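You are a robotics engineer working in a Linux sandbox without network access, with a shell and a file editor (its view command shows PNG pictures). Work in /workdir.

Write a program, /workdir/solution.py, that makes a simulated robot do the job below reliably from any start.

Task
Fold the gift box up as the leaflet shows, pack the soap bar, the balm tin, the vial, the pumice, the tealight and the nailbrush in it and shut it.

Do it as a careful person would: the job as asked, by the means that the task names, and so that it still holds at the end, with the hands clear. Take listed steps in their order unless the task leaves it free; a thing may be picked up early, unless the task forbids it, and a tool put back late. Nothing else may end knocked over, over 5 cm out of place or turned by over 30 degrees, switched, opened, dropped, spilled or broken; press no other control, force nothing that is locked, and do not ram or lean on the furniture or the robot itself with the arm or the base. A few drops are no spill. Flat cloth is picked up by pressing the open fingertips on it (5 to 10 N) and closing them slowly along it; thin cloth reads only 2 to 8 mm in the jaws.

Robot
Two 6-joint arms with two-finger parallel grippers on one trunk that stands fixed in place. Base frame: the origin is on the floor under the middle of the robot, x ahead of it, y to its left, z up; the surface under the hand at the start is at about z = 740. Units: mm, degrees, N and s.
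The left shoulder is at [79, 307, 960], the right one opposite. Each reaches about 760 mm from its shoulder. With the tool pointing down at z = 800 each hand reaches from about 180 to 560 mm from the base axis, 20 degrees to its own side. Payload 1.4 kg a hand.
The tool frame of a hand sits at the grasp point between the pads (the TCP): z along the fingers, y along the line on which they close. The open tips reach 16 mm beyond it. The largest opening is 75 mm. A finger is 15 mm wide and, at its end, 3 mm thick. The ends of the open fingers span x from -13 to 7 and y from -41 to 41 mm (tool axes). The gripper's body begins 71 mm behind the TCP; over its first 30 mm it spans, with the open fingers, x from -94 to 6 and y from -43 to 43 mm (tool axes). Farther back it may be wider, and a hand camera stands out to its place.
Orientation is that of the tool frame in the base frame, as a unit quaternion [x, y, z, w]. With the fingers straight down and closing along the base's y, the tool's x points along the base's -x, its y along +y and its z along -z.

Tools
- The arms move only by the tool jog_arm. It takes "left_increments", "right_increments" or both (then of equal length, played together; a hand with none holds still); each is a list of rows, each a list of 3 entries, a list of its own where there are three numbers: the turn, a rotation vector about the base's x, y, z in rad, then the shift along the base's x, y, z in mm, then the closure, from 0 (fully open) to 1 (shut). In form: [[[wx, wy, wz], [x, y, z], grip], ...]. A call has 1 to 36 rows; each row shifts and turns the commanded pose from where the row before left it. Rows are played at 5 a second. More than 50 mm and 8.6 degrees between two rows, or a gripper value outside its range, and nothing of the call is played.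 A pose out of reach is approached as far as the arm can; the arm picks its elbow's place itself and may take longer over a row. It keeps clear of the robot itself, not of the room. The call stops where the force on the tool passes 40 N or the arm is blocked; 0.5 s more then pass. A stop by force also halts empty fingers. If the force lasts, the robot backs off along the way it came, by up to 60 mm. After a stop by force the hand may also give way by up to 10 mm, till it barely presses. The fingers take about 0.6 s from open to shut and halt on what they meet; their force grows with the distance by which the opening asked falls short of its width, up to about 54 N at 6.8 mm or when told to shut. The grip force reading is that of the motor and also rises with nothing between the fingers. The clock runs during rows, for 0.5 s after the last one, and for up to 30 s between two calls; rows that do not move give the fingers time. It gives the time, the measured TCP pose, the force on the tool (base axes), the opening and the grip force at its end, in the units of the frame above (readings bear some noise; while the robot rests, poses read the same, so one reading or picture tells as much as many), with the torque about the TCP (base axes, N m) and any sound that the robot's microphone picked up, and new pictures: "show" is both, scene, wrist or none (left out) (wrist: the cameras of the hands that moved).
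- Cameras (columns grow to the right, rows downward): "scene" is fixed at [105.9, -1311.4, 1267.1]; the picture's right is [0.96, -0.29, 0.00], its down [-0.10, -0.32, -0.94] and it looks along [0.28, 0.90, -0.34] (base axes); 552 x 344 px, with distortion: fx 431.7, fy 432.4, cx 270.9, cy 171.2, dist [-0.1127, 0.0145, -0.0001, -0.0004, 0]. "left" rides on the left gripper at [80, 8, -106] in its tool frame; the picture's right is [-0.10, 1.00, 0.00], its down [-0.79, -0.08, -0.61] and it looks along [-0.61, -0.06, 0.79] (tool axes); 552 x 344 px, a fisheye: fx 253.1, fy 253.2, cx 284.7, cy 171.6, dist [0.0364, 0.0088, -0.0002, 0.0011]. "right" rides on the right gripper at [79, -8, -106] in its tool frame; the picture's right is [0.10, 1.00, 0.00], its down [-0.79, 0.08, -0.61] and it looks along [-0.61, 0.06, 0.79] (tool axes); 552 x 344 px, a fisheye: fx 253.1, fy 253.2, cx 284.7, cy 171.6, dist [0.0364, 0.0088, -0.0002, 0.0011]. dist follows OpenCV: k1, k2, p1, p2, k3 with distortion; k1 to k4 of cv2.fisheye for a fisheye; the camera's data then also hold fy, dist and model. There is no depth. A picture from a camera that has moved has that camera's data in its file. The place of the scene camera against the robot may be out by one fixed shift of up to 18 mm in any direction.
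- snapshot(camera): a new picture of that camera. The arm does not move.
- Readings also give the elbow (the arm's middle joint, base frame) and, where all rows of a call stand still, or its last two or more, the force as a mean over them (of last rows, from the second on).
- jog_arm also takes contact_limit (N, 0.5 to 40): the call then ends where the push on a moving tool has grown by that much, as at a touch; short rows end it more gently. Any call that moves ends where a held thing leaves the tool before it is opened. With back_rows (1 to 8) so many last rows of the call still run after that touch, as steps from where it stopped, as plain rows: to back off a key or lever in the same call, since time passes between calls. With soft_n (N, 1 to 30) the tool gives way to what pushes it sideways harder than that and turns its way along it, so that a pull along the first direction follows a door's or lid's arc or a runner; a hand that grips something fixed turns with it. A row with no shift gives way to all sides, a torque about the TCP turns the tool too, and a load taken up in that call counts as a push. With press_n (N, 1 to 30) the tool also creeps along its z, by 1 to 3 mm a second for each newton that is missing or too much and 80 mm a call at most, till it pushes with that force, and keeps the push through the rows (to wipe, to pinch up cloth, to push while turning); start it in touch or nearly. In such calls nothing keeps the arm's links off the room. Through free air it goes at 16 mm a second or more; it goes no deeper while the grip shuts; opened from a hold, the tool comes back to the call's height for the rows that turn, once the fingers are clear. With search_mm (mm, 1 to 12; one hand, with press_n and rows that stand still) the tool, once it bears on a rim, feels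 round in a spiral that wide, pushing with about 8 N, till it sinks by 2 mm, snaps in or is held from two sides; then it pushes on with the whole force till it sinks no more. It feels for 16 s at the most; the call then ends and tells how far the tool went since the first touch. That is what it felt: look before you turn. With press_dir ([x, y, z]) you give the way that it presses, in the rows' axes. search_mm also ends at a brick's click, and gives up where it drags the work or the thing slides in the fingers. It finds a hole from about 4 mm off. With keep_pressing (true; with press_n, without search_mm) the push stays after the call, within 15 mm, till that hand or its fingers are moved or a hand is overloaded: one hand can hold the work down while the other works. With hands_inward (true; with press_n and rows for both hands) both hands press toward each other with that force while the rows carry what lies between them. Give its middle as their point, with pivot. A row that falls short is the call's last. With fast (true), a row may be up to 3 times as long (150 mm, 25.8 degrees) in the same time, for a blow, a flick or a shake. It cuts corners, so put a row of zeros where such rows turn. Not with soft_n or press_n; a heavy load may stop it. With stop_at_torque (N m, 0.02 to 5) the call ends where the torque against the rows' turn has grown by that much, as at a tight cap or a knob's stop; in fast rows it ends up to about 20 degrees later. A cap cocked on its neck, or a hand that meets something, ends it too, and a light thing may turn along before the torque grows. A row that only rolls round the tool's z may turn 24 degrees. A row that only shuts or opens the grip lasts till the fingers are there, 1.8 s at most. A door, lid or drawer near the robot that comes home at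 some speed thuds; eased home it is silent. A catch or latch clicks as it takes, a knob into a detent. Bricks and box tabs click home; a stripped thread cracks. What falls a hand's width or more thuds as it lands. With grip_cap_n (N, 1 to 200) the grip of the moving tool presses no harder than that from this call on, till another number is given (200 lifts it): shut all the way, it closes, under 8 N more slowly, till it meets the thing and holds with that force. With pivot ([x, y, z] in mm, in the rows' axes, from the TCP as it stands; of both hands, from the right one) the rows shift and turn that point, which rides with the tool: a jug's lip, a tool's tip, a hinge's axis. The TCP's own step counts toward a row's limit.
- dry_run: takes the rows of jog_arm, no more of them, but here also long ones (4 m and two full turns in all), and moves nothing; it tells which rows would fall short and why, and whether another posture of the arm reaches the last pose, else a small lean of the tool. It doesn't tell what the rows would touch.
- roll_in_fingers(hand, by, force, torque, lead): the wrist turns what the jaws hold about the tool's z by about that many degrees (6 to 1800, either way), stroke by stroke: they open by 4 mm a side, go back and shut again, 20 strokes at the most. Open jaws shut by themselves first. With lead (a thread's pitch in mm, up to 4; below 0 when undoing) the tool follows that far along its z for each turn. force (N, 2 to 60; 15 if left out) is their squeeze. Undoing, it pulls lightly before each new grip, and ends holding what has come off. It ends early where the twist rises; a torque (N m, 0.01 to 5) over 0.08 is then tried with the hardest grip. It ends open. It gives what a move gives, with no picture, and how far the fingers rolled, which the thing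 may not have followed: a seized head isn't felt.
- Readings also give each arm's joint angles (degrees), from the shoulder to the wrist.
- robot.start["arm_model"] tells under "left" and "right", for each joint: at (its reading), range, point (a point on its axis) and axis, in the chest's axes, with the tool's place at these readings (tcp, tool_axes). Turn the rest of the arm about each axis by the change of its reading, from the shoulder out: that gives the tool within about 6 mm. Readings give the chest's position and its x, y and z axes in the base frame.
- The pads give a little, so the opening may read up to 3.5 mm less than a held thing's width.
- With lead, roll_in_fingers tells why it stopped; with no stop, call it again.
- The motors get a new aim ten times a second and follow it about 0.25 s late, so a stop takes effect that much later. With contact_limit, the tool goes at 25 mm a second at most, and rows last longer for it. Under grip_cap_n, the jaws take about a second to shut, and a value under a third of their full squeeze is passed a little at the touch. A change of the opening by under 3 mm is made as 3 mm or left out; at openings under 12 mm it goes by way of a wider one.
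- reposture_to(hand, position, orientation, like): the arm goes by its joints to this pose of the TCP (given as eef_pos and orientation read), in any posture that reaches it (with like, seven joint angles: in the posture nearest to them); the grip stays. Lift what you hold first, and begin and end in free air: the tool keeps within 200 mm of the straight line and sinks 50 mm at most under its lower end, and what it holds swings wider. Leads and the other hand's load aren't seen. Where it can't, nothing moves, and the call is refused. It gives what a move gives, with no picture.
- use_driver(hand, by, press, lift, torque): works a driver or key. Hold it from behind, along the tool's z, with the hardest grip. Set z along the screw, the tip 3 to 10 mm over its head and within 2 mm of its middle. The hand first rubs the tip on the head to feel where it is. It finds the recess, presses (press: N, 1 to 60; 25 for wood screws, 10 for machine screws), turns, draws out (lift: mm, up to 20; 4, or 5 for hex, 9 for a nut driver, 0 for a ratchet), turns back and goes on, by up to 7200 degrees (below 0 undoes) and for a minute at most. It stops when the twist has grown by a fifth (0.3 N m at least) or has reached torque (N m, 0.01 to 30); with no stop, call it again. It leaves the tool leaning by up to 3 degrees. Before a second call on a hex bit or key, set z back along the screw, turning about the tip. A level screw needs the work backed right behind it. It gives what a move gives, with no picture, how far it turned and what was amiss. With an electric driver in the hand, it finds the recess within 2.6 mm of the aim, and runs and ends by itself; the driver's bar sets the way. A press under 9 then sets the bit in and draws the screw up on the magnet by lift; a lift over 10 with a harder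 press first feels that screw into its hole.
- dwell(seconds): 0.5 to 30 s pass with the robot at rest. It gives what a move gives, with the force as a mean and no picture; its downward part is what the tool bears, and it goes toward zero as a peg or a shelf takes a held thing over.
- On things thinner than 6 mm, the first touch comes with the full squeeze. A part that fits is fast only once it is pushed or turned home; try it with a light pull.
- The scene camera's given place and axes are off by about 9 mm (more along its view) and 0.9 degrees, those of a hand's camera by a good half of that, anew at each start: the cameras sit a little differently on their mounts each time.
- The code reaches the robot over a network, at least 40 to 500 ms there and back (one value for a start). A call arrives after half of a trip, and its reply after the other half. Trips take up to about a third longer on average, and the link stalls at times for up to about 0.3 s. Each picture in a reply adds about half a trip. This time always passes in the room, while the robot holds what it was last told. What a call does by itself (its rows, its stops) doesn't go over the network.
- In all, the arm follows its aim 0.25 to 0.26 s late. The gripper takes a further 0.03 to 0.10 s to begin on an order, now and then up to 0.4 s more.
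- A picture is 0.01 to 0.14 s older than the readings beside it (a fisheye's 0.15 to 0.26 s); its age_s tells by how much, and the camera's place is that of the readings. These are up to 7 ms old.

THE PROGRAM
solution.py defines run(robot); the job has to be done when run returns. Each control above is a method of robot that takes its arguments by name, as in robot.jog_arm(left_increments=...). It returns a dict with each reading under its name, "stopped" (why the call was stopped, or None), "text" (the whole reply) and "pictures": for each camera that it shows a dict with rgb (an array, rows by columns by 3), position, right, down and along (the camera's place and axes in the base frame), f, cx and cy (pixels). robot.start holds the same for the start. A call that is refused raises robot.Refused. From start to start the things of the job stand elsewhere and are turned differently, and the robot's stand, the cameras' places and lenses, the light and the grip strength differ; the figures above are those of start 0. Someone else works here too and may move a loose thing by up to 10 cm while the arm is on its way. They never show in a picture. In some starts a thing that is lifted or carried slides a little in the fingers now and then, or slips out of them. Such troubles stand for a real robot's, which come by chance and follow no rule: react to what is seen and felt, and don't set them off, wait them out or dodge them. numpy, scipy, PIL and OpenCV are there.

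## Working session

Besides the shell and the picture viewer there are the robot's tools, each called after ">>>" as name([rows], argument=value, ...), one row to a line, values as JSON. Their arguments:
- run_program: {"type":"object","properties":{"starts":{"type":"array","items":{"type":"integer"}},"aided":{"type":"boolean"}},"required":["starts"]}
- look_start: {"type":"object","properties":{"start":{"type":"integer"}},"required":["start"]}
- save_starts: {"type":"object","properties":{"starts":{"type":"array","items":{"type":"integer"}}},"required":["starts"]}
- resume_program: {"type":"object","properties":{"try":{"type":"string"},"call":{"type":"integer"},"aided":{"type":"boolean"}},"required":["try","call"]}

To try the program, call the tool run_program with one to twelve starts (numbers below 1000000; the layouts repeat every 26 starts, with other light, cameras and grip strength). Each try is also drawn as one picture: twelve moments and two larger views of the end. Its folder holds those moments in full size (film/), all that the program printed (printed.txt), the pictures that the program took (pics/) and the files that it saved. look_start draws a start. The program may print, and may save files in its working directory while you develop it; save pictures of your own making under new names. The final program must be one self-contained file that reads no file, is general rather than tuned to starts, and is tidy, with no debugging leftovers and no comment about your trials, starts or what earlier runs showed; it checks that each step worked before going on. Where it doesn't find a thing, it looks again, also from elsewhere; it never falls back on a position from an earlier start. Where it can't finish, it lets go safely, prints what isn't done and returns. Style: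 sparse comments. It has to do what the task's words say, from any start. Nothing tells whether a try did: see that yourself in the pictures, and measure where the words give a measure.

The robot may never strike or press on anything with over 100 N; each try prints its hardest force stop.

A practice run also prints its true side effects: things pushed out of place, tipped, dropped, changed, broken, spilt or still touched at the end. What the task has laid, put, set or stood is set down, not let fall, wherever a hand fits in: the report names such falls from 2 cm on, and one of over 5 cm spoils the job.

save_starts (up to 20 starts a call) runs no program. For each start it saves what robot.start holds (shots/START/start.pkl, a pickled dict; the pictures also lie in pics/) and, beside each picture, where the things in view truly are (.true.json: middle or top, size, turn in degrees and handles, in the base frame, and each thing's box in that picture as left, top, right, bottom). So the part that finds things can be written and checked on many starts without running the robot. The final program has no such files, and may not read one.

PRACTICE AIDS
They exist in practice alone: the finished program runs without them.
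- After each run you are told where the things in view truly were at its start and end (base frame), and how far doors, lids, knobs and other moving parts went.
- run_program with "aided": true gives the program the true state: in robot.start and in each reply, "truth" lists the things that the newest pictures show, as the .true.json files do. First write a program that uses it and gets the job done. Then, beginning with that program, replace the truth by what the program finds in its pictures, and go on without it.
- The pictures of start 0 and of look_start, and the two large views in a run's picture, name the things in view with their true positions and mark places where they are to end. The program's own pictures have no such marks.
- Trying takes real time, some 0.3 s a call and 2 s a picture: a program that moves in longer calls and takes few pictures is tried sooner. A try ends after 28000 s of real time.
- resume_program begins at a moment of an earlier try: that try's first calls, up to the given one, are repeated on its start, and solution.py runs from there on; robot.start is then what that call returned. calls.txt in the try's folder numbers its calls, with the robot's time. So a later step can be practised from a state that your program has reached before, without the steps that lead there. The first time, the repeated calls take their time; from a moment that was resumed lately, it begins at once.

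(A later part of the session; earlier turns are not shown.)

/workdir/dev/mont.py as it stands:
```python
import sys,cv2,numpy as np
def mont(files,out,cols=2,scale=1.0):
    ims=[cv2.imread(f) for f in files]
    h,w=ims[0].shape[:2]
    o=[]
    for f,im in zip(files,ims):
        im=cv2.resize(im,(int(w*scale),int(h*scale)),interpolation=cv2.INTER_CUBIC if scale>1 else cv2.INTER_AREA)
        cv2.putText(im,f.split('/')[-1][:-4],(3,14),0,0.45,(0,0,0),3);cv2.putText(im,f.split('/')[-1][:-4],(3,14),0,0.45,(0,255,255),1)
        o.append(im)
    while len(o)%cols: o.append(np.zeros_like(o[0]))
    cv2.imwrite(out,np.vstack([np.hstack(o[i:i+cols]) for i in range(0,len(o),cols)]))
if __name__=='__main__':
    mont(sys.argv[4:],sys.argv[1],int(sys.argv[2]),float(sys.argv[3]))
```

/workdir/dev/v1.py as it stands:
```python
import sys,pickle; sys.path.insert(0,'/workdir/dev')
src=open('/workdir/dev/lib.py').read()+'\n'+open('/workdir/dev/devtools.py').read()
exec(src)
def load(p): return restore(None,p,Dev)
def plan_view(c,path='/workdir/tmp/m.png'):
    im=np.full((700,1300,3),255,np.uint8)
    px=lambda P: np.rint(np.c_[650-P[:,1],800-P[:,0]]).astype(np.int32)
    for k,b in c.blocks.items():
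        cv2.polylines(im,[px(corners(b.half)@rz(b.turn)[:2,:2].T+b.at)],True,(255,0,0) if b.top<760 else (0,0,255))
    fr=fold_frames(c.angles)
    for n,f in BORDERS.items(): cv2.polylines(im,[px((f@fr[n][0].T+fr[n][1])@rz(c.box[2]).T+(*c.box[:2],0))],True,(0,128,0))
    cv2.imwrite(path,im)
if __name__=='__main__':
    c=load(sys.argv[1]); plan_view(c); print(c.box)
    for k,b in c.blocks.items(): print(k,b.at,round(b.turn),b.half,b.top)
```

```bash
cd /workdir && cat src/i_pack.py src/c_box.py dev/devtools.py dev/e0.py dev/build.py
```

```text
# ---------------------------------------------------------------- packing

# The things go in two behind each other, in three files across the box.
FILES = {56: ("vial", "balm tin"), 0: ("soap bar", "pumice"), -56: ("nailbrush", "tealight")}
LOAD = vec(*[(x, 0, 8, 20) for x in (-16, 0, 16)])


def around(thing, at, heading, lean, tilt, width):
    """The fingers either side of a thing that rests at a place, their slanted edge facing the heading."""
    R = rz(heading) @ ry(-lean) @ rx(tilt) @ DOWN
    deep = 2 + 7 * cos(lean) + 7.5 * abs(sin(lean)) + thing.wide / 2 * abs(sin(tilt))
    return Aim(at, R, TIP - (0, 0, 7) - deep * R[2], closure(min(75, width)))


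def raised(aim, mm, **changes):
    return aim._replace(at=aim.at + mm * UP, **changes)


class Packer(Folder):
    def __init__(self, robot):
        super().__init__(robot)
        self.packed = {}

    def slots(self, name):
        """The free places for a thing in the box."""
        v, pair = next((v, pair) for v, pair in FILES.items() if name in pair)
        long, mate = THINGS[name].long, pair[1 - pair.index(name)]
        gap = (134 - long - THINGS[mate].long) / 3
        rows = [vec(-64 + gap + long / 2, v, CARD), vec(70 - gap - long / 2, v, CARD)]
        if mate in self.packed:
            return [max(rows, key=lambda slot: abs(slot[0] - self.packed[mate][0]))]
        return rows[::-1]

    def finger_room(self, aim, name):
        fingers = self.fingers(aim)
        others = [block for key, block in self.blocks.items() if key != name and block.top > BOARD_TOP]
        return min(gap_to_blocks(fingers, others), self.gap_to_box(fingers, self.angles, ("floor",)))

    def plan_carry(self, arm, name, goals, ways):
        """Aims to take a thing across (way 0) or along (90) and to set it down at a goal (place, headings), with the room they have."""
        thing, spot = THINGS[name], self.spots[name]
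        at, turn = self.to_box(spot.at)[0], spot.turn - self.box[2]
        headings = [turn + way + flip for way in ways for flip in (0, 180)] if thing.long > thing.wide else range(-150, 181, 30)
        best = 2, None, None

        def room(aim, lift):
            return min(self.finger_room(aim, name) + 4, self.rate(arm, [aim, raised(aim, lift)], least=2)[0])

        for lean, tilt in by_cost(((0, 10, 20, 30, 40), 14, 1), ((-8, 0, 8), 0, 3)):
            takes = [around(thing, at, h, lean, tilt, 24 + (thing.wide if abs(sin(h - turn)) < 0.5 else thing.long)) for h in headings]
            take_room, take = max(((min(16, room(aim, 80)), aim) for aim in takes), key=lambda r: r[0])
            if take_room <= best[0]:
                continue
            width = 75 * (1 - take.grip) - 16
            for change in (0, -8, 8):
                puts = [around(thing, place, h, lean + change, tilt, width)._replace(point=take.point) for place, turns in goals for h in turns]
                put_room, put = max(((min(12, room(aim, 85)), aim) for aim in puts), key=lambda r: r[0])
                best = max(best, (min(take_room, put_room) - abs(change) / 4, take, put), key=lambda b: b[0])
            if best[0] >= 8:
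                break
        return best

    def carry(self, arm, name, take, put):
        thing, width = THINGS[name], 75 * (1 - put.grip) - 8
        self.travel(arm, raised(take, 70))
        before = self.spots[name]
        if name not in self.spot_things(arm, self.photograph(arm), before.at, 60):
            return
        shift = rz(-self.box[2]) @ (self.spots[name].at - before.at)
        if np.linalg.norm(shift) > 15 or thing.long > thing.wide and abs(wrap(self.spots[name].turn - before.turn, 180)) > 10:
            return
        take = take._replace(at=take.at + shift)
        self.move(arm, [raised(take, 28)], 14, rest=1)
        self.settle(arm)
        self.move(arm, [take], 6, rest=1)
        self.tell("around " + name, arm, take.point)
        self.move(arm, [take._replace(grip=SHUT)], rest=6, grip_cap_n=14)
        self.tell("gripped", arm, take.point)
        self.expect(arm, width - 7, width + 4, "the " + name)
        del self.blocks[name]
        try:
            self.move(arm, [raised(take, 80, grip=SHUT)], 12)
            arm.load = LOAD
            self.travel(arm, raised(put, 85, grip=SHUT))
            arm.load = LOAD[:0]
            self.expect(arm, width - 7, width + 4, "the " + name)
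            self.move(arm, [raised(put, 30, grip=SHUT)], 10, rest=1)
            self.settle(arm)
            self.insist(arm, [put._replace(grip=SHUT, push=-1.5 * UP)], 5, rest=2)
            self.tell("down", arm, take.point)
        finally:
            p, R = arm.pose()
            self.spots[name] = before._replace(at=vec(*(p + R @ take.point)[:2], TABLE))
        self.move(arm, [put], rest=3, grip_cap_n=200)
        self.move(arm, [raised(put, 28)], 6)
        self.move(arm, [raised(put, 85)], 16)

    def lies_well(self, name):
        """Whether a thing is in the tray and leaves room for the flap and the wings."""
        thing, spot = THINGS[name], self.spots[name]
        at, R = self.to_box(spot.at, rz(spot.turn))
        half = np.abs(R[:2, :2]) @ (thing.long, thing.wide) / 2 if thing.long > thing.wide else thing.wide / 2
        return (at[:2] - half > (-63, -95)).all() and (at[:2] + half < (76, 95)).all()

    def look_in_box(self, arm):
        self.look(arm, vec(15, 0, 15), {"back": 6, "lid": 6}, 270)
        return self.spot_things(arm, self.shots[-1].pic, self.to_world(np.zeros(3))[0], 100)

    def pack(self, name):
        spot = self.spots[name]
        arm = self.nearest_arm(spot.at)
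        self.park(self.other(arm))
        if name not in self.look_for_things(arm, spot.at, 230, 120)[0]:
            self.search([name], spot.at)
            return
        round_one = THINGS[name].long == THINGS[name].wide
        room, take, put = self.plan_carry(arm, name, [(slot, (0, -25, 25) if round_one else (0,)) for slot in self.slots(name)], (0,))
        inside = take is not None
        if not inside:
            near = [vec(*(board.at + rz(board.turn)[:2, 0] * k), BOARD_TOP) for board in self.boards for k in (-80, -40, 0, 40, 80)]
            near = [p for p in near if all(np.linalg.norm(p - s.at) > 70 for s in self.spots.values())]
            near = sorted(near, key=lambda p: np.linalg.norm(p[:2] - (400, 280 * arm.side)))[:2]
            goals = [(self.to_box(p)[0], heading(p - arm.points[0]) - self.box[2] + vec(0, -30, 30)) for p in near]
            room, take, put = self.plan_carry(arm, name, goals, (0, 90)) if goals else (0, None, None)
        self.note(arm, (room, put and put.at, None))
        self.need(arm, room)
        self.carry(arm, name, take, put)
        if inside and self.in_tray(self.spots[name].at) and name in self.look_in_box(arm) and self.lies_well(name):
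            self.packed[name] = put.at


# ---------------------------------------------------------------- the box
# Box frame: origin on the table under the middle of the floor, u toward the lid, v to the left.

CARD = 3.0


def mirrored(half):
    return half + [(u, -v) for u, v in half[::-1]]


def make_panels():
    """name: (parent, point on the crease, axis that folds it up, outline when flat)."""
    panels = {
        "floor": (None, (0, 0), (1, 0), mirrored([(-76.6, 106.4), (76.6, 106.4)])),
        "front": ("floor", (-76.6, 0), (0, 1), mirrored([(-125.7, 108.3), (-76.6, 108.3)])),
        "top": ("front", (-125.7, 0), (0, 1), mirrored([(-132.4, 104), (-125.7, 104)])),
        "inner": ("top", (-132.4, 0), (0, 1), mirrored(
            [(-180.5, 41), (-183.4, 43), (-183.4, 74), (-180.5, 76), (-180.5, 101.2), (-132.4, 104)])),
        "back": ("floor", (76.6, 0), (0, -1), mirrored([(76.6, 106.4), (126, 106.4)])),
        "lid": ("back", (126, 0), (0, -1), mirrored([(126, 101.7), (269.5, 101.7)])),
        "flap": ("lid", (269.5, 0), (0, -1), mirrored([(269.5, 97.2), (310.7, 85)])),
    }
    for s, tag in ((1, "L"), (-1, "R")):
        for name, parent, point, axis, outline in (
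            ("side", "floor", (0, 106.4), (s, 0), [(-73.2, 106.4), (-73.2, 155.8), (73.2, 155.8), (73.2, 106.4)]),
            ("fear", "side" + tag, (-73.2, 0), (0, 1),
             [(-133.6, 109.7), (-133.6, 144), (-113.7, 153.9), (-73.2, 153.9), (-73.2, 109.7)]),
            ("bear", "side" + tag, (73.2, 0), (0, -1),
             [(73.2, 109.7), (73.2, 153.8), (111, 153.8), (131, 143.7), (131, 109.7)]),
            ("wing", "lid", (0, 101.7), (s, 0),
             [(133.5, 101.7), (134.3, 107.4), (140.4, 118.7), (152.1, 128.6), (165.7, 136.7), (179, 142.9),
              (247.8, 142.9), (263.6, 101.7)]),
        ):
            panels[name + tag] = (parent, (point[0], s * point[1]), axis, [(u, s * v) for u, v in outline][::s])
    return {n: (p, vec(*pt, CARD / 2), vec(*ax, 0), np.array(o, float)) for n, (p, pt, ax, o) in panels.items()}


PANELS = make_panels()
CREASES = list(PANELS)[1:]
FLAT = dict.fromkeys(CREASES, 0.0)


def fold_frames(angles):
    """For each panel the (R, t) that takes its flat place to its folded one."""
    return frames_at(*(angles[name] for name in CREASES))


@lru_cache(maxsize=256)
def frames_at(*angles):
    frames = {"floor": (np.eye(3), np.zeros(3))}
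    for name, angle in zip(CREASES, angles):
        parent, point, axis, _ = PANELS[name]
        (R, t), Q = frames[parent], turn(axis, angle)
        frames[name] = R @ Q, t + R @ (point - Q @ point)
    return frames


def on_panel(angles, name, u, v, w=CARD / 2):
    R, t = fold_frames(angles)[name]
    return R @ vec(u, v, w) + t


def hull_lines(outline):
    hull = cv2.convexHull(outline.astype(np.float32))[:, 0].astype(float)
    along = unit(np.roll(hull, -1, 0) - hull)
    out = np.c_[along[:, 1], -along[:, 0]]
    return out, (hull * out).sum(1)


HULLS = {name: hull_lines(panel[3]) for name, panel in PANELS.items()}


def outside(name, uv):
    """How far flat points lie outside a panel's hull."""
    out, reach = HULLS[name]
    return (uv @ out.T - reach).max(-1)
import pickle, os, time, traceback
np.set_printoptions(precision=1, suppress=True, linewidth=170)
LOG = None
def log(*a):
    global LOG
    if LOG is None: LOG = open('log.txt', 'w')
    print(*a, file=LOG, flush=True)

def truth_of(reply):
    return {t['name'].replace('gift box ', ''): t for t in reply.get('truth', [])}

TN = {'front wall':'front','wall top':'top','inner wall':'inner','back wall':'back','lid':'lid','lid flap':'flap','left side':'sideL','right side':'sideR',
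      'left front ear':'fearL','right front ear':'fearR','left back ear':'bearL','right back ear':'bearR','left lid wing':'wingL','right lid wing':'wingR'}

def true_angles(reply):
    return {TN[n]: t['now'] for n, t in truth_of(reply).items() if n in TN}

def true_box(reply):
    b = truth_of(reply).get('gift box')
    return vec(*b['centre'][:2], wrap(b['yaw'] + 90)) if b else None

def fmt(x, n=0): return ','.join(f'{c:.{n}f}' for c in x)

def tell(cell, tag, *arms, pt=TIP):
    r = cell.reply; b = truth_of(r).get('gift box')
    s = f"{tag} t{r.get('time',0):.0f} c{cell.robot.n}"
    for a in arms:
        p, R = cell.to_box(*a.pose()); g, Rg = cell.to_box(*a.true_chain(a.goal)[:2])
        k = pt if a is arms[-1] else TIP
        s += f" {a.name[0]} tip[{fmt(p+R@k)}] lag[{fmt(p+R@k-g-Rg@k)}] P[{fmt(rz(-cell.box[2])@a.pushing(k), 1)}] w{a.width:.1f}"
    if b and (np.abs(true_box(r) - cell.__dict__.get('told_box', 0)).max() > 0.5 or b['tilt']):
        cell.told_box = true_box(r); s += f" box[{fmt(true_box(r), 1)}]" + (f" z{b['centre'][2]} tilt{b['tilt']}" if b['tilt'] else '')
    old = cell.__dict__.setdefault('told', {})
    new = {n: v for n, v in true_angles(r).items() if abs(v - old.get(n, 0)) > 1.4}; old.update(new)
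    s += ' ' + ' '.join(f'{n}={v:.0f}' for n, v in new.items())
    log(s)

def overlay(pic, eye, axes, angles, found=None, S=2):
    im = cv2.resize(np.clip(pic.rgb[:, :, ::-1], 0, 255).astype(np.uint8), None, fx=S, fy=S, interpolation=cv2.INTER_CUBIC)
    fr = fold_frames(angles); P = rim_points(fr, RIM)[0]
    d = np.linalg.norm(P - eye, axis=1); vis = hits(fr, eye, unit(P - eye)).min(0) > d - 4
    X = (P - eye) @ axes
    for u, v in pic.pixels(X)[vis & (X[:, 2] > 5)]: cv2.circle(im, (int((u + .5) * S), int((v + .5) * S)), 1, (0, 140, 0), -1)
    for u, v in ([] if found is None else found): cv2.circle(im, (int((u + .5) * S), int((v + .5) * S)), 1, (0, 0, 255), -1)
    return im

class Spy:
    def __init__(s, robot, n=0): s.robot = robot; s.start = robot.start; s.Refused = robot.Refused; s.n = n
    def __getattr__(s, k):
        f = getattr(s.robot, k)
        def g(**kw):
            s.n += 1; r = f(**kw)
            odd = [l for l in r.get('text', '').split('\n') if l and not l.startswith(('time', 'left_', 'right_', 'chest', 'truth', 'pictures', 'picture', 'left joints allow', 'stops so far', 'right joints allow', 'taken'))]
            if 'out of reach' in r.get('text', ''): log('   joints', r['left_joint angles'], r['right_joint angles'], r['left_grip_width'], r['right_grip_width'])
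            if odd: log('   >>', s.n, ' | '.join(odd)[:220])
            return r
        return g

def freeze(o):
    if isinstance(o, Arm): return ('__arm', o.name)
    if isinstance(o, Picture): return ('__pic', {**o.__dict__, 'rgb': o.rgb.astype(np.float16)})
    if isinstance(o, tuple) and hasattr(o, '_fields'): return ('__nt', type(o).__name__, [freeze(x) for x in o])
    if isinstance(o, (list, tuple)): return type(o)(freeze(x) for x in o)
    if isinstance(o, dict): return {k: freeze(v) for k, v in o.items()}
    return o

def thaw(o, arms):
    if isinstance(o, tuple) and len(o) and isinstance(o[0], str):
        if o[0] == '__arm': return arms[o[1]]
        if o[0] == '__nt': return globals()[o[1]](*[thaw(x, arms) for x in o[2]])
        if o[0] == '__pic':
            p = Picture.__new__(Picture); p.__dict__.update(o[1]); p.rgb = p.rgb.astype(np.float32); return p
    if isinstance(o, (list, tuple)): return type(o)(thaw(x, arms) for x in o)
    if isinstance(o, dict): return {k: thaw(v, arms) for k, v in o.items()}
    return o

def dump(cell, name):
    d = {k: v for k, v in cell.__dict__.items() if k not in ('robot', 'shots', 'last_fit') and not callable(v)}
    d['reply'] = {k: v for k, v in cell.reply.items() if k != 'pictures'}
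    pickle.dump((freeze(d), {h: freeze(a.__dict__) for h, a in cell.arms.items()}, cell.robot.n), open(f'{name}.state', 'wb'))
    log('CHECKPOINT', name, 'call', cell.robot.n)

def restore(robot, path, cls):
    d, ad, n = pickle.load(open(path, 'rb')); cell = cls.__new__(cls)
    arms = {h: Arm.__new__(Arm) for h in ad}
    for h, a in ad.items(): arms[h].__dict__.update(thaw(a, arms))
    cell.__dict__.update(thaw(d, arms)); cell.shots = []; cell.blocks['trunk'] = TRUNK
    cell.robot = Spy(robot, n) if robot else None
    if robot is not None: cell.reply = robot.start
    return cell

class Dev(Job):
    def take(self, reply):
        rec = {a.name: (a.sent, a.goal + a.trim + a.bias) for a in self.arms.values()}
        with open('takes.pkl', 'ab') as f: pickle.dump((self.robot.n, rec, {k: v for k, v in reply.items() if k not in ('pictures', 'truth', 'text')}), f)
        return super().take(reply)
    def tell(self, tag, arm=None, pt=TIP):
        if self.robot is None or tag.startswith('rehearsed'): return
        tell(self, tag, *([arm] if arm else []), pt=pt)
        if tag.startswith('TROUBLE'): print(f"  c{self.robot.n}", tag[:150])
    def note(self, arm, b):
        if self.robot: log(' plan', arm.name, *[None if o is None else np.round(o).astype(int).tolist() for o in b[1:]], f'{b[0]:.0f}')
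    def saw(self, arm, pic, loose):
        f = self.last_fit; n = self.robot.n
        tb = true_box(self.reply); ta = true_angles(self.reply)
        log(' saw', n, arm.name, fmt(self.box), '' if tb is None else 'd' + fmt(self.box - tb, 1), f and f"n{f['count']} {f['share']:.2f}",
            ' '.join(f"{n}={self.angles[n]:.0f}±{f['spread'][n] if f else 0:.1f}" + (f"({ta[n]:.0f})" if n in ta else '') for n in loose))
        cv2.imwrite(f'saw{n:04d}.jpg', overlay(pic, *self.to_box(*arm.camera()), self.angles, f and f['found'], 1))
        pickle.dump((self.to_box(*arm.camera()), self.angles, ta), open(f'saw{n:04d}.pkl', 'wb'))
    def spotted(self, arm, pic, found, seen):
        T = truth_of(self.reply); n = self.robot.n
        log(' spotted', n, arm.name, ' '.join(f"{k[:4]}[{fmt(s.at)} {s.turn:.0f} {s.score:.2f}]" + (f"d{fmt(s.at[:2] - T[k]['centre'][:2])}" if k in T and 'centre' in T[k] else '') for k, s in found.items() if k in seen),
            '| not', ' '.join(f'{k[:4]}{s.score:.2f}' for k, s in found.items() if k not in seen))
        im = np.clip(pic.rgb[:, :, ::-1], 0, 255).astype(np.uint8).copy(); eye, axes = arm.camera()
        for k in seen:
            s, t = found[k], THINGS[k]
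            P = np.c_[corners(vec(t.long, t.wide) / 2) @ rz(s.turn)[:2, :2].T + s.at[:2], np.full(4, s.at[2] + t.mark)]
            cv2.polylines(im, [np.rint(pic.pixels((P - eye) @ axes)).astype(np.int32)], True, (0, 0, 255))
        cv2.imwrite(f'saw{n:04d}s.jpg', im)
        pickle.dump((freeze(pic), arm.camera(), self.box, {k: v for k, v in T.items() if k in THINGS}, true_box(self.reply), {k: tuple(s) for k, s in self.spots.items()}), open(f'saw{n:04d}s.pkl', 'wb'))

def pick(robot, pattern):
    import glob
    def miss(f):
        r = pickle.load(open(f, 'rb'))[0]['reply']
        return sum(np.abs(np.array(r[k]) - robot.start[k]).max() for k in ('left_eef_pos', 'right_eef_pos')) + 0.01 * abs(r['time'] - robot.start['time'])
    best = min(glob.glob(pattern), key=miss); log('FROM', best, miss(best))
    return best

def run(robot):
    src = globals().get('FROM')
    if src and '*' in src: src = pick(robot, src)
    if src: c = restore(robot, src, Dev); first = int(os.path.basename(src)[:2]) + 1
    else: c = Dev(Spy(robot)); first = 0
    if 'before' in globals(): before(c)
    names = list(STEPS); out = []; k = 0
    try:
        for k in range(first, globals().get('UPTO', len(names))):
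            t = time.process_time(); log('=====', k, names[k])
            STEPS[names[k]](c); dump(c, f'{k:02d}')
            log('cpu', round(time.process_time() - t), 'angles', ' '.join(f'{n}={v:.0f}' for n, v in c.angles.items()))
            out.append(f"{k}:c{c.robot.n}t{c.reply['time']:.0f}")
        if 'after' in globals(): after(c)
    except Exception as e:
        print('FAILED at', k, repr(e)[:200]); log(traceback.format_exc())
        if not isinstance(e, (Trouble, robot.Refused)): print(traceback.format_exc()[-400:])
        c.back_off()
    c.stand_clear()
    print(' '.join(out))

import sys,glob
parts=sorted(glob.glob('/workdir/src/[a-y]_*.py'))
s=''.join(open(p).read() for p in parts)
open('/workdir/dev/lib.py','w').write(s)
if len(sys.argv)>1: s+='\n\n'+open('/workdir/dev/devtools.py').read()+'\n\n'+open(sys.argv[1]).read()
else: s+=open('/workdir/src/z_run.py').read()
open('/workdir/solution.py','w').write(s)
```

```bash
cd /workdir && ls runs | tail -20; sed -n '/===== 9/,$p' runs/071_start113/log.txt | cut -c1-230 | head -90
```

```text
069_start111
069_start113
069_start117
069_start123
069_start138
070_start39
071_start104
071_start109
071_start111
071_start113
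071_start115
071_start117
071_start120
071_start123
071_start128
071_start133
071_start138
071_start28
072_start117
072_start138
===== 9 pack the things
 spotted 418 right nail[352,-490,748 110 0.71]d-6,-1 teal[434,-469,748 0 0.56]d-6,-3 | not soap0.04 balm0.28 vial0.17 pumi0.20
 plan right [-22, -56, 3] None 12
 spotted 421 right nail[353,-494,748 112 0.64]d-5,-5 | not soap0.05 balm0.24 vial0.17 pumi0.22 teal0.04
around nailbrush t1095 c426 r tip[6,-462,6] lag[-4,3,-2] P[0.2,-0.0,-0.4] w51.6 
gripped t1098 c427 r tip[8,-463,6] lag[-2,2,-2] P[-0.3,-0.2,-0.1] w27.6 
down t1111 c433 r tip[-27,-61,-0] lag[-5,-4,-3] P[0.0,-0.1,0.6] w27.6 top=89 back=33
 saw 439 right 336,-29,1 d1.1,0.7,-1.2 n165 0.66 back=35±1.3(33) lid=9±1.9
 saw 442 right 336,-29,1 d1.1,0.7,-1.2 n106 0.41 back=35±1.8 lid=9±2.7
 saw 445 right 336,-26,1 d0.9,4.1,-1.0 n149 0.72 back=32±1.2(33) lid=13±1.7(12)
 spotted 445 right nail[310,-91,743 2 0.70]d1,3 | not soap0.03 balm0.09 vial0.12 pumi0.14 teal0.12
 spotted 448 right teal[433,-468,748 0 0.90]d-7,-2 pumi[515,-446,748 98 0.58]d-6,-3 | not soap0.07 balm0.27 vial0.15 nail0.29
 plan right [40, -56, 3] None 10
 spotted 451 right teal[433,-469,748 0 0.90]d-7,-3 | not soap0.05 balm0.18 vial0.13 pumi0.14 nail0.19
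around tealight t1161 c455 r tip[84,-443,6] lag[-5,1,-2] P[-0.1,0.0,-0.6] w61.9 
gripped t1165 c456 r tip[87,-445,6] lag[-2,-0,-2] P[-0.3,0.3,-0.5] w37.0 
down t1180 c463 r tip[32,-61,1] lag[-7,-5,-2] P[1.6,0.4,-3.8] w37.0 
 saw 469 right 336,-26,1 d0.9,4.1,-1.0 n160 0.66 back=32±1.3(34) lid=13±1.7
 saw 472 right 336,-26,1 d0.9,4.1,-1.0 n108 0.40 back=32±1.7 lid=13±2.7
 saw 475 right 336,-26,1 d1.4,4.1,-1.0 n139 0.70 back=32±1.2(34) lid=13±1.6(12)
 spotted 475 right nail[309,-90,743 2 0.68]d0,4 teal[367,-87,743 0 0.86]d1,2 | not soap0.02 balm0.05 vial0.16 pumi0.14
 spotted 478 right pumi[516,-446,748 96 0.79]d-5,-3 | not soap0.08 balm0.23 vial0.20 teal0.04 nail0.28
 plan right [34, 0, 3] None 12
 spotted 481 right pumi[515,-446,748 96 0.77]d-6,-3 | not soap0.08 balm0.25 vial0.16 teal0.13 nail0.31
around pumice t1230 c486 r tip[166,-421,7] lag[-6,2,-1] P[-0.2,0.1,-0.7] w59.8 
gripped t1234 c487 r tip[169,-421,6] lag[-2,2,-2] P[-0.6,0.2,-0.6] w35.5 
down t1249 c494 r tip[29,-4,0] lag[-5,-4,-3] P[0.4,-0.2,-0.7] w35.5 
 saw 500 right 336,-26,1 d1.4,4.1,-1.0 n157 0.67 back=32±1.3(34) lid=13±1.7
 saw 503 right 336,-26,1 d1.4,4.1,-1.0 n118 0.45 back=32±1.5 lid=13±2.3
 saw 506 right 338,-26,1 d2.5,4.1,-1.0 n150 0.72 back=32±1.2(34) lid=12±1.6(12)
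 spotted 506 right nail[310,-90,743 2 0.71]d1,4 teal[367,-86,743 0 0.88]d1,3 pumi[364,-29,743 0 0.77]d2,3 | not soap0.05 balm0.05 vial0.15
 spotted 510 left soap[364,179,748 72 0.76]d6,4 balm[444,146,748 0 0.62]d7,2 | not vial0.16 pumi0.23 teal0.16 nail0.32
 plan left [-29, 0, 3] None 11
 spotted 513 left soap[365,178,748 72 0.74]d7,3 | not balm0.20 vial0.16 pumi0.33 teal0.12 nail0.25
around soap bar t1301 c518 l tip[26,206,7] lag[-5,3,-1] P[0.9,-0.8,-3.1] w59.5 
gripped t1305 c519 l tip[32,204,6] lag[1,0,-2] P[0.3,-0.3,-3.3] w35.5 
down t1317 c525 l tip[-35,6,0] lag[-6,6,-3] P[0.9,-1.6,-4.2] w35.5 
 saw 531 left 337,-27,1 d2.0,3.6,-1.0 n109 0.83 back=35±1.5(34) lid=16±3.5
 spotted 531 left soap[303,-19,743 2 0.73]d2,5 pumi[364,-29,743 0 0.82]d2,3 teal[368,-87,743 0 0.89]d2,2 nail[320,-87,743 2 0.32]d11,7 | not balm0.07 vial0.11
 spotted 534 left balm[444,147,748 0 0.75]d7,3 vial[522,116,748 60 0.34]d7,3 | not soap0.06 pumi0.26 teal0.21 nail0.32
 plan left [39, 56, 3] None 10
 spotted 537 left balm[444,145,748 0 0.53]d7,1 | not soap0.03 vial0.13 pumi0.13 teal0.03 nail0.19
around balm tin t1351 c542 l tip[106,174,7] lag[-4,4,-1] P[1.4,-0.5,-1.9] w64.6 box[335.0,-31.0,2.0] lid=12
gripped t1354 c543 l tip[110,172,6] lag[0,2,-2] P[0.7,-0.3,-0.9] w39.4 
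down t1367 c550 l tip[35,61,1] lag[-4,5,-2] P[1.4,-0.8,-2.1] w39.4 
 saw 556 left 338,-28,1 d1.6,4.0,-1.0 n113 0.86 back=32±1.5(34) lid=15±2.3
 spotted 556 left soap[304,-20,743 0 0.73]d3,5 balm[369,33,743 0 0.82]d4,3 pumi[365,-29,743 0 0.81]d3,4 teal[368,-88,743 0 0.89]d1,2 nail[317,-90,743 6 0.34]d7,5 | not vial0.09
 spotted 559 left vial[522,113,748 58 0.53]d6,0 | not soap0.05 balm0.25 pumi0.20 teal0.14 nail0.28
 plan left [-23, 56, 3] None 9
 spotted 562 left  | not soap0.05 balm0.18 vial0.11 pumi0.14 teal0.07 nail0.15
 spotted 565 left vial[523,114,748 56 0.51]d7,1 | not soap0.05 balm0.26 pumi0.20 teal0.15 nail0.27
 plan left [-23, 56, 3] None 10
 spotted 568 left  | not soap0.05 balm0.16 vial0.17 pumi0.18 teal0.08 nail0.25
 spotted 571 left vial[523,114,748 56 0.51]d7,1 | not soap0.05 balm0.25 pumi0.19 teal0.16 nail0.27
 plan left [-23, 56, 3] None 10
 spotted 574 left  | not soap0.05 balm0.17 vial0.18 pumi0.20 teal0.09 nail0.25
 spotted 577 left vial[522,113,748 56 0.51]d6,0 | not soap0.06 balm0.27 pumi0.19 teal0.16 nail0.28
 plan left [-23, 56, 3] None 9
 spotted 580 left  | not soap0.05 balm0.17 vial0.11 pumi0.13 teal0.07 nail0.17
 spotted 583 left vial[523,113,748 58 0.53]d7,0 | not soap0.04 balm0.25 pumi0.20 teal0.16 nail0.28
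 plan left [-23, 56, 3] None 9
 spotted 586 left  | not soap0.05 balm0.16 vial0.14 pumi0.14 teal0.06 nail0.19
 spotted 589 left vial[522,113,748 56 0.54]d6,0 | not soap0.06 balm0.26 pumi0.20 teal0.16 nail0.28
 plan left [-23, 56, 3] None 9
 spotted 592 left  | not soap0.05 balm0.15 vial0.16 pumi0.15 teal0.07 nail0.23
 spotted 595 left vial[522,113,748 58 0.54]d6,0 | not soap0.05 balm0.25 pumi0.19 teal0.15 nail0.27
 plan left [-23, 56, 3] None 9
 spotted 598 left  | not soap0.05 balm0.17 vial0.13 pumi0.13 teal0.07 nail0.18
Traceback (most recent call last):
  File "solution.py", line 2363, in run
    STEPS[names[k]](c); dump(c, f'{k:02d}')
    ~~~~~~~~~~~~~~~^^^
  File "solution.py", line 2206, in pack_all
    self.repeat(partial(self.pack, name), lambda failed: name in self.packed, tries=7)
    ~~~~~~~~~~~^^^^^^^^^^^^^^^^^^^^^^^^^^^^^^^^^^^^^^^^^^^^^^^^^^^^^^^^^^^^^^^^^^^^^^^
  File "solution.py", line 2132, in repeat
    raise trouble or Trouble("it did not come out as it should")
<run_path>.Trouble: it did not come out as it should
```

```bash
cd /workdir && cat src/g_survey.py; sed -n '/===== 3/,$p' runs/071_start133/log.txt | cut -c1-200 | head -70
```

```text
# ---------------------------------------------------------------- the things to pack

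COLOURS = dict(cream=(245, 243, 228), green=(140, 185, 146), orange=(245, 196, 122), yellow=(228, 203, 145), label=(238, 215, 207),
               white=(242, 240, 240), grey=(210, 207, 199), lilac=(242, 214, 252), bristle=(122, 114, 98), wood=(208, 179, 132))
# Sizes, the height of its pattern, the least match that counts, and the pattern's parts: colour, place, length, width (0: a disc).
Thing = namedtuple("Thing", "long wide high mark least parts")
THINGS = {
    "soap bar": Thing(55, 36, 19, 19, 0.28, (("cream", 0, 55, 35), ("green", 0, 24, 35))),
    "balm tin": Thing(41, 41, 18, 18, 0.4, (("orange", 0, 38, 0),)),
    "vial": Thing(61, 30, 18, 17, 0.34, (("yellow", 6, 45, 27), ("label", 6, 29, 16), ("white", -24, 14, 15))),
    "pumice": Thing(56, 36, 19, 14, 0.5, (("grey", 0, 55, 35),)),
    "tealight": Thing(38, 38, 16, 15, 0.55, (("lilac", 0, 38, 0),)),
    "nailbrush": Thing(62, 28, 19, 15, 0.42, (("bristle", 0, 56, 22),)),
}
BOARD, BOARD_TOP = vec(130, 60), TABLE + 8
# Where a thing lies (x, y and the height that it rests on), its heading, and how well its pattern matched.
Spot = namedtuple("Spot", "at turn score")


def likeness(rgb, colour, white):
    """How much each colour is like a named one, from 0 to 1, in a picture that clips at white."""
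    seen = np.minimum(rgb, white)
    gain = (seen[..., 1] + 1) / min(COLOURS[colour][1], white[1])
    (red, blue), (red0, blue0) = tints(seen), tints(np.minimum(np.multiply.outer(gain, COLOURS[colour]), white))
    light = np.log(gain) / np.where(gain > 1, 0.28, 0.8 if colour == "bristle" else 0.4)
    return np.exp(-((red - red0) ** 2 + (blue - blue0) ** 2) / (2 * 0.1 ** 2) - light ** 2 / 2).astype(np.float32)


def square(middle, reach, cell):
    steps = np.arange(-round(reach / cell), round(reach / cell) + 1) * cell
    return np.stack(np.meshgrid(steps, steps, indexing="ij"), -1) + middle


def edge_ways(layers, cell, faint):
    """For each cell a vector at twice its edge's heading, of about unit length unless the edge is faint."""
    gx, gy = np.gradient(ndimage.gaussian_filter(layers, (0, 1.5 / cell, 1.5 / cell)), cell, axis=(1, 2))
    ways = ((gx + 1j * gy) ** 2).sum(0) / ((gx ** 2 + gy ** 2).sum(0) + faint ** 2)
    return np.dstack([ways.real, ways.imag]).astype(np.float32)


@lru_cache(maxsize=None)
def pattern(name, yaw, cell):
    """Kernels for a thing's edges and for each of its coloured parts."""
    along, across = np.moveaxis(square(0, 38, cell) @ rz(yaw)[:2, :2], -1, 0)
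    masks = []
    for _, at, long, wide in THINGS[name].parts:
        out = np.maximum(np.abs(along - at) - long / 2, np.abs(across) - wide / 2) if wide else np.hypot(along - at, across) - long / 2
        inside = np.clip(0.5 - out / cell, 0, 1).astype(np.float32)
        masks = [mask * (1 - inside) for mask in masks] + [inside]
    ways = edge_ways(np.array(masks), cell, 0.3)
    return ways / np.linalg.norm(ways, axis=-1).sum(), [mask / mask.sum() for mask in masks]


def match_thing(name, pic, camera, middle, reach, cell, yaws, taken):
    thing, best, places = THINGS[name], Spot(middle, 0, 0), square(middle[:2], reach, cell)
    rgb, shown = from_above(pic, camera, square(middle[:2], reach + 38, cell), middle[2] + thing.mark)
    ways = edge_ways(np.array([*tints(rgb), 0.5 * np.log(rgb.mean(-1) + 20)]), cell, 0.012) * shown[..., None]
    likes = [likeness(rgb, part[0], pic.white) * shown for part in thing.parts]
    free = np.all([np.linalg.norm(places - at[:2], axis=-1) > 25 for at in taken], 0)
    for yaw in yaws if thing.long > thing.wide else (0,):
        edges, masks = pattern(name, int(yaw), cell)
        colours = np.maximum([cv2.matchTemplate(like, mask, cv2.TM_CCORR) for like, mask in zip(likes, masks)], 0)
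        score = cv2.matchTemplate(ways, edges, cv2.TM_CCORR) * colours.prod(0) ** (0.4 / len(masks)) * free
        if score.max() > best.score:
            best = Spot(vec(*places[np.unravel_index(score.argmax(), score.shape)], middle[2]), yaw, score.max())
    return best


def spot_thing(name, pic, camera, middle, reach, taken):
    """The best match for a thing within reach of a place, lying at that place's height and not on places taken."""
    rough = match_thing(name, pic, camera, middle, reach, 2, range(0, 360, 12), taken)
    return match_thing(name, pic, camera, rough.at, 4, 1, rough.turn + np.arange(-10, 11, 2), taken)


def corners(half):
    return half * vec((1, 1), (-1, 1), (-1, -1), (1, -1))


class Surveyor(Looker):
    """Knows where the boards, the things on them and whatever else is on the table lie."""

    def __init__(self, robot):
        super().__init__(robot)
        self.boards, self.spots = [], {}

    def find_boards(self):
        wood = self.votes(lambda rgb, pic: (likeness(rgb, "wood", pic.white) > 0.5) - 1.0 * is_table(rgb), BOARD_TOP)
        self.boards = []
        for _ in range(2):
            share, at = best_match(wood, [corners(BOARD)], range(0, 180, 2))
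            if share > 0.35:
                self.boards.append(Block(at[:2], at[2], BOARD, BOARD_TOP))
                wood[beyond(self.boards[-1], GRID) < 0] = -1

    def find_clutter(self):
        """Blocks round all that stands on the table besides the blank, the boards and the things."""
        votes = self.votes(lambda rgb, pic: is_table(rgb) - 0.02 * (is_ground(rgb) | is_card(rgb)))
        parts = ndimage.label(ndimage.binary_opening(votes > 0, iterations=2))[0]
        table = np.argwhere(parts == np.bincount(parts[parts > 0]).argmax())
        top = cv2.fillConvexPoly(np.zeros(votes.shape, np.uint8), cv2.convexHull(table[:, ::-1].astype(np.int32)), 1)
        flat = (GRID - self.box[:2]) @ rz(self.box[2])[:2, :2]
        known = [outside(name, flat) for name in PANELS] + [beyond(block, GRID) for block in self.boards]
        known += [np.linalg.norm(GRID - spot.at[:2], axis=-1) - 35 for spot in self.spots.values()]
        parts, count = ndimage.label(ndimage.binary_opening((votes < 0) & (top > 0) & (np.min(known, 0) > 10), iterations=3))
        blocks = []
        for k in range(1, count + 1):
            at, size, angle = cv2.minAreaRect(GRID[parts == k].astype(np.float32))
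            half = vec(*size) / 2 + 4
            blocks += [Block(vec(*at), angle, half, TABLE + 45), Block(vec(*at), angle, np.maximum(half - 25, 0), TABLE + min(120, 2 * min(half)))]
        return blocks

    def in_tray(self, at, margin=0):
        return (np.abs(self.to_box(at)[0][:2] - (2, 0)) < vec(72, 103) - margin).all()

    def spot_things(self, arm, pic, middle, reach):
        """Note the things that a picture shows near a place, and name them."""
        camera, seen = arm.camera(), []

        def find(name):
            taken = [self.spots[n].at for n in seen]
            spot = spot_thing(name, pic, camera, vec(*middle[:2], TABLE + 5), reach, taken)
            around = square(spot.at[:2], 44, 4)
            rgb = from_above(pic, camera, around, BOARD_TOP)[0][np.linalg.norm(around - spot.at[:2], axis=-1) > 36]
            wood = (likeness(rgb, "wood", pic.white) > 0.5).mean() > 0.3
            height = TABLE + CARD if self.in_tray(spot.at) else BOARD_TOP if wood else TABLE
            spot = spot_thing(name, pic, camera, vec(*spot.at[:2], height), 8, taken)
            moved = np.linalg.norm((spot.at - self.spots[name].at)[:2]) if name in self.spots else 50
            return spot.score / THINGS[name].least * np.interp(moved, (10, 20, 130, 200), (1.4, 1, 1, 0.8)), spot

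        found = {name: find(name) for name in THINGS}
        while found and found[name := max(found, key=lambda n: found[n][0])][0] > 1:
            self.set_spot(name, found.pop(name)[1])
            seen.append(name)
            found.update({n: find(n) for n, (_, spot) in found.items() if np.linalg.norm((spot.at - self.spots[name].at)[:2]) < 25})
        self.spotted(arm, pic, {**{n: f[1] for n, f in found.items()}, **{n: self.spots[n] for n in seen}}, seen)
        return seen

    def spotted(self, *a):
        pass

    def set_spot(self, name, spot):
        thing, self.spots[name] = THINGS[name], spot
        self.blocks[name] = Block(spot.at[:2], spot.turn, vec(thing.long, thing.wide) / 2, spot.at[2] + thing.high)

    def nearest_arm(self, at):
        return self.left if at[1] > self.box[1] / 2 else self.right

    def look_for_things(self, arm, place, far, reach, shun=()):
        if self.in_tray(place, -60):
            self.park(self.other(arm))
        aim, yaw = self.view(arm, self.to_box(vec(*place[:2], BOARD_TOP + 10))[0], far, 0, 0, shun=shun)
        return self.spot_things(arm, self.photograph(arm, aim), place, reach), yaw

    def search(self, names, near):
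        """Look for things near a place first, then over the box, then all over the table, with either camera."""
        places = sorted((vec(x, y, TABLE) for x in (300, 450, 600) for y in range(-525, 526, 150)), key=lambda p: np.linalg.norm(p[:2] - near[:2]))
        looks = [(self.nearest_arm(p), p) for p in [near, *places[:4], self.to_world(np.zeros(3))[0], *places[4:]]]
        looks.insert(3, (self.other(looks[0][0]), near))
        for arm, place in looks:
            try:
                names = set(names) - set(self.look_for_things(arm, place, 290, 150)[0])
            except Trouble:
                continue
            if not names:
                return
        raise Trouble("not to be found: " + ", ".join(sorted(names)))

    def survey(self):
        self.blocks["unknown"] = Block(WORK[:2], 0, vec(900, 900), TABLE + 30)
        self.find_box()
        self.calibrate()
        self.find_boards()
        for board in self.boards:
            self.look_for_things(self.nearest_arm(board.at), vec(*board.at, TABLE), 290, 130)
        missing = [name for name in THINGS if name not in self.spots]
        if missing:
            bare = min(self.boards or [TRUNK], key=lambda b: sum(beyond(b, spot.at[:2]) < 0 for spot in self.spots.values()))
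            self.search(missing, vec(*bare.at, TABLE))
        del self.blocks["unknown"]
        self.blocks.update(enumerate(self.boards + self.find_clutter()))
===== 3 fold up the front wall
 plan left [-15, 10, 75, 100] None 12
hold sideL t456 c207 l tip[-17,108,16] lag[-2,1,-2] P[0.2,-0.0,0.5] w2.1 box[345.0,1.0,0.0] 
hold sideR t456 c207 r tip[-14,-106,17] lag[1,1,-1] P[0.1,-0.2,-0.4] w2.1 
tilted t468 c209 r tip[22,-104,65] lag[-1,3,0] P[0.4,-0.3,-0.9] w2.1 box[385.0,2.0,0.0] z815.0 tilt74 fearL=88 fearR=88 front=74
 saw 216 left 349,5,1 d4.2,3.7,0.6 n148 1.00 sideL=89±4.0(88) sideR=88±0.7(87) front=41±0.8(40)
CHECKPOINT 03 call 216
cpu 3 angles front=41 top=0 inner=0 back=0 lid=0 flap=0 sideL=89 fearL=85 bearL=88 wingL=0 sideR=88 fearR=85 bearR=89 wingR=0
===== 4 roll the wall over the ears
 plan left [40, 22, 0] [20, -45, -40, 15, 20] 8
TROUBLE the left hand finds no clear way t483 c216 box[345.0,1.0,0.0] fearL=85 front=40 fearR=85
 saw 219 left 350,5,1 d4.7,3.6,0.7 n239 0.84 sideL=89±0.7(88) sideR=88±0.6(87) front=41±0.7(40)
 plan left [40, 22, 0] [20, -45, -40, 15, 20] 8
TROUBLE the left hand finds no clear way t504 c219 
 saw 222 left 350,4,1 d4.5,3.0,0.6 n160 0.96 sideL=89±4.0(88) sideR=88±0.7(87) front=41±0.7(40)
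 plan left [40, 22, 0] [20, -45, -40, 15, 20] 8
TROUBLE the left hand finds no clear way t524 c222 
 saw 225 left 349,4,1 d3.8,3.2,0.6 n155 0.99 sideL=89±4.0(88) sideR=87±0.7(87) front=41±0.7(40)
 plan left [40, 22, 0] [20, -45, -40, 15, 20] 8
TROUBLE the left hand finds no clear way t543 c225 
 saw 228 left 349,5,1 d4.4,4.3,0.6 n247 0.89 sideL=89±0.4(88) sideR=87±0.6(87) front=41±0.7(40)
Traceback (most recent call last):
  File "solution.py", line 2363, in run
    STEPS[names[k]](c); dump(c, f'{k:02d}')
    ~~~~~~~~~~~~~~~^^^
  File "solution.py", line 2183, in fold_front
    self.repeat(partial(self.where_room, 385, self.with_either(Job.roll_front), partial(self.look_at_tray, front=5)), lambda failed: not failed,
    ~~~~~~~~~~~^^^^^^^^^^^^^^^^^^^^^^^^^^^^^^^^^^^^^^^^^^^^^^^^^^^^^^^^^^^^^^^^^^^^^^^^^^^^^^^^^^^^^^^^^^^^^^^^^^^^^^^^^^^^^^^^^^^^^^^^^^^^^^^^^
  File "solution.py", line 2132, in repeat
    raise trouble or Trouble("it did not come out as it should")
  File "solution.py", line 2117, in attempt
    act()
    ~~~^^
  File "solution.py", line 2154, in where_room
    step(self)
    ~~~~^^^^^^
  File "solution.py", line 2157, in <lambda>
    return [lambda job, s=s: method(job, job.arm_at(s)) for s in self.near_first()]
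                             ~~~~~~^^^^^^^^^^^^^^^^^^^^
  File "solution.py", line 1745, in roll_front
    option = self.prepare(arm, options, outline, [(20, -arm.side * 45), (45, -arm.side * 60)], 18)
  File "solution.py", line 1096, in prepare
    self.travel(arm, make(*option)[0])
    ~~~~~~~~~~~^^^^^^^^^^^^^^^^^^^^^^^
  File "solution.py", line 988, in travel
    raise Trouble(f"the {arm.name} hand finds no clear way")
<run_path>.Trouble: the left hand finds no clear way
```

```bash
cd /workdir && python dev/mont.py tmp/m.png 2 1 runs/071_start113/saw0559s.jpg runs/071_start113/saw0562s.jpg runs/071_start113/saw0513s.jpg runs/071_start113/saw0537s.jpg; cat dev/gr.py; cat dev/ghost.py | head -80
```

```text
"""ghost from a state file: gr.py state first last [python statement]"""
import sys; sys.path.insert(0,'/workdir/dev')
import v1, ghost, lib
from ghost import *
def from_state(path):
    s=v1.load(path); c=Ghost.__new__(Ghost); c.__dict__.update(s.__dict__); c.robot=object()
    for a in c.arms.values(): a.__class__=lib.Arm
    c.blocks={k:(lib.TRUNK if k=='trunk' else lib.Block(*b)) for k,b in c.blocks.items()}
    return c
if __name__=='__main__':
    c=from_state(sys.argv[1]); res='ok'; t=time.time()
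    if len(sys.argv)>4: exec(sys.argv[4])
    try:
        for k,(n,f) in enumerate(STEPS.items()):
            if int(sys.argv[2])<=k<=int(sys.argv[3]): c.notes=c.notes+[f'|{k}']; f(c)
    except Trouble as e: res='FAIL '+str(e)
    print(res,f'cpu{time.time()-t:.0f}',' '.join(c.notes))
import os,sys,pickle,time,traceback; sys.path.insert(0,'/workdir/dev')
import numpy as np
from lib import *
import lib
np.set_printoptions(precision=0,suppress=True,linewidth=170)
LAY=pickle.load(open('/workdir/dev/layouts.pkl','rb'))
class Rob:
    def __init__(s,i): s.start=pickle.load(open(f'/workdir/shots/{i}/start.pkl','rb'))
class Ghost(Job):
    rows=0; notes=[]; pics=0; verbose=False
    def play(self,tracks,rest=0,show=None,**o):
        n=max(len(t) for t in tracks.values())+rest; self.rows+=n+2.5
        for arm,t in tracks.items():
            if t: arm.goal,arm.grip,arm.bias=t[-1]; arm.q=arm.goal.copy(); arm.width=75*(1-arm.grip)
        return {'stopped':None}
    def photograph(self,arm,goal=None):
        if goal is not None: self.travel(arm,goal,0.0,rest=2)
        self.pics+=1; self.shots=[Shot(arm,arm.q,None)]
    def glimpse_box(self,*a): pass
    def see_box(self,*a): return dict(share=1,count=100,spread=dict.fromkeys(CREASES,1))
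    def expect(self,*a): pass
    def wait(self,s): self.rows+=5*s
    def lock_front(self,arm,pinch):
        r=self.robot; c=self.clicks
        try: super().lock_front(arm,pinch)
        except Trouble as e:
            if 'click' not in str(e): raise
            self.move(arm,[pinch._replace(at=pinch.at+60*UP,grip=None)],14)
    def carry(self,arm,name,take,put):
        super().carry(arm,name,take,put)
        d=heading(put.R[:,0])-heading(take.R[:,0]); s=self.spots[name]
        self.set_spot(name,Spot(self.to_world(put.at)[0],s.turn+d,1))
    def spot_things(self,arm,pic,middle,reach):
        return [n for n,s in self.spots.items() if np.abs(s.at-middle)[:2].max()<reach]
    def slide_box(self,way):
        self.notes=self.notes+[f"slide{way[-1]}"]; super().slide_box(way)
    def tell(self,tag,*a):
        if self.robot and tag.startswith('TROUBLE'): self.notes=self.notes+['!'+tag[8:50]]
        if self.robot and self.verbose and tag.startswith('reh'): print(tag)
    def note(self,arm,b):
        if self.robot: self.notes=self.notes+[f"{arm.name[0]}{b[0]:.0f}"]
def ghost(i,cls=Ghost):
    c=cls(Rob(i)); L=pickle.loads(pickle.dumps(LAY[i%26])); G=np.array(eval(os.environ.get('GAUGE','0,0')),float)
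    L['shirt']=L['shirt']+G
    for x in [L['box'],*L['boards'],*L['items'].values()]: x[:2]+=G
    c.box=L['box'].copy()
    c.boards=[Block(b[:2],b[2],BOARD,748) for b in L['boards']]
    at=L['shirt']+(198+146,-590)
    c.blocks.update(enumerate(c.boards+[Block(at,0,vec(146,250),TABLE+45),Block(at,0,vec(121,225),TABLE+120)]+[Block(p,0,vec(h,h),TABLE+z) for p in (L['shirt'],L['shirt']+(12,-1134)) for h,z in ((80,45),(55,120))]))
    for n,it in L['items'].items(): c.set_spot([k for k in THINGS if n in k or k in n][0],Spot(vec(*it[:2],748),it[2],1))
    return c
def survey(starts=range(26),first=1,last=99,cls=Ghost):
    for i in starts:
        c=ghost(i,cls); t=time.time(); b0=c.box.copy(); res='ok'
        try:
            for k,(n,f) in enumerate(STEPS.items()):
                if first<=k<=last: c.notes=c.notes+[f'|{k}']; t1=time.time(); f(c); c.notes=c.notes+[f'({time.time()-t1:.0f}s)']*(time.time()-t1>20)
        except Trouble as e: res='FAIL '+str(e)
        print(i,b0,res,f'{c.rows/5:.0f}s p{c.pics} cpu{time.time()-t:.0f}',' '.join(c.notes).replace('.','').replace('  ',' '),flush=True)
if __name__=='__main__': survey([int(a) for a in sys.argv[1:]])
```

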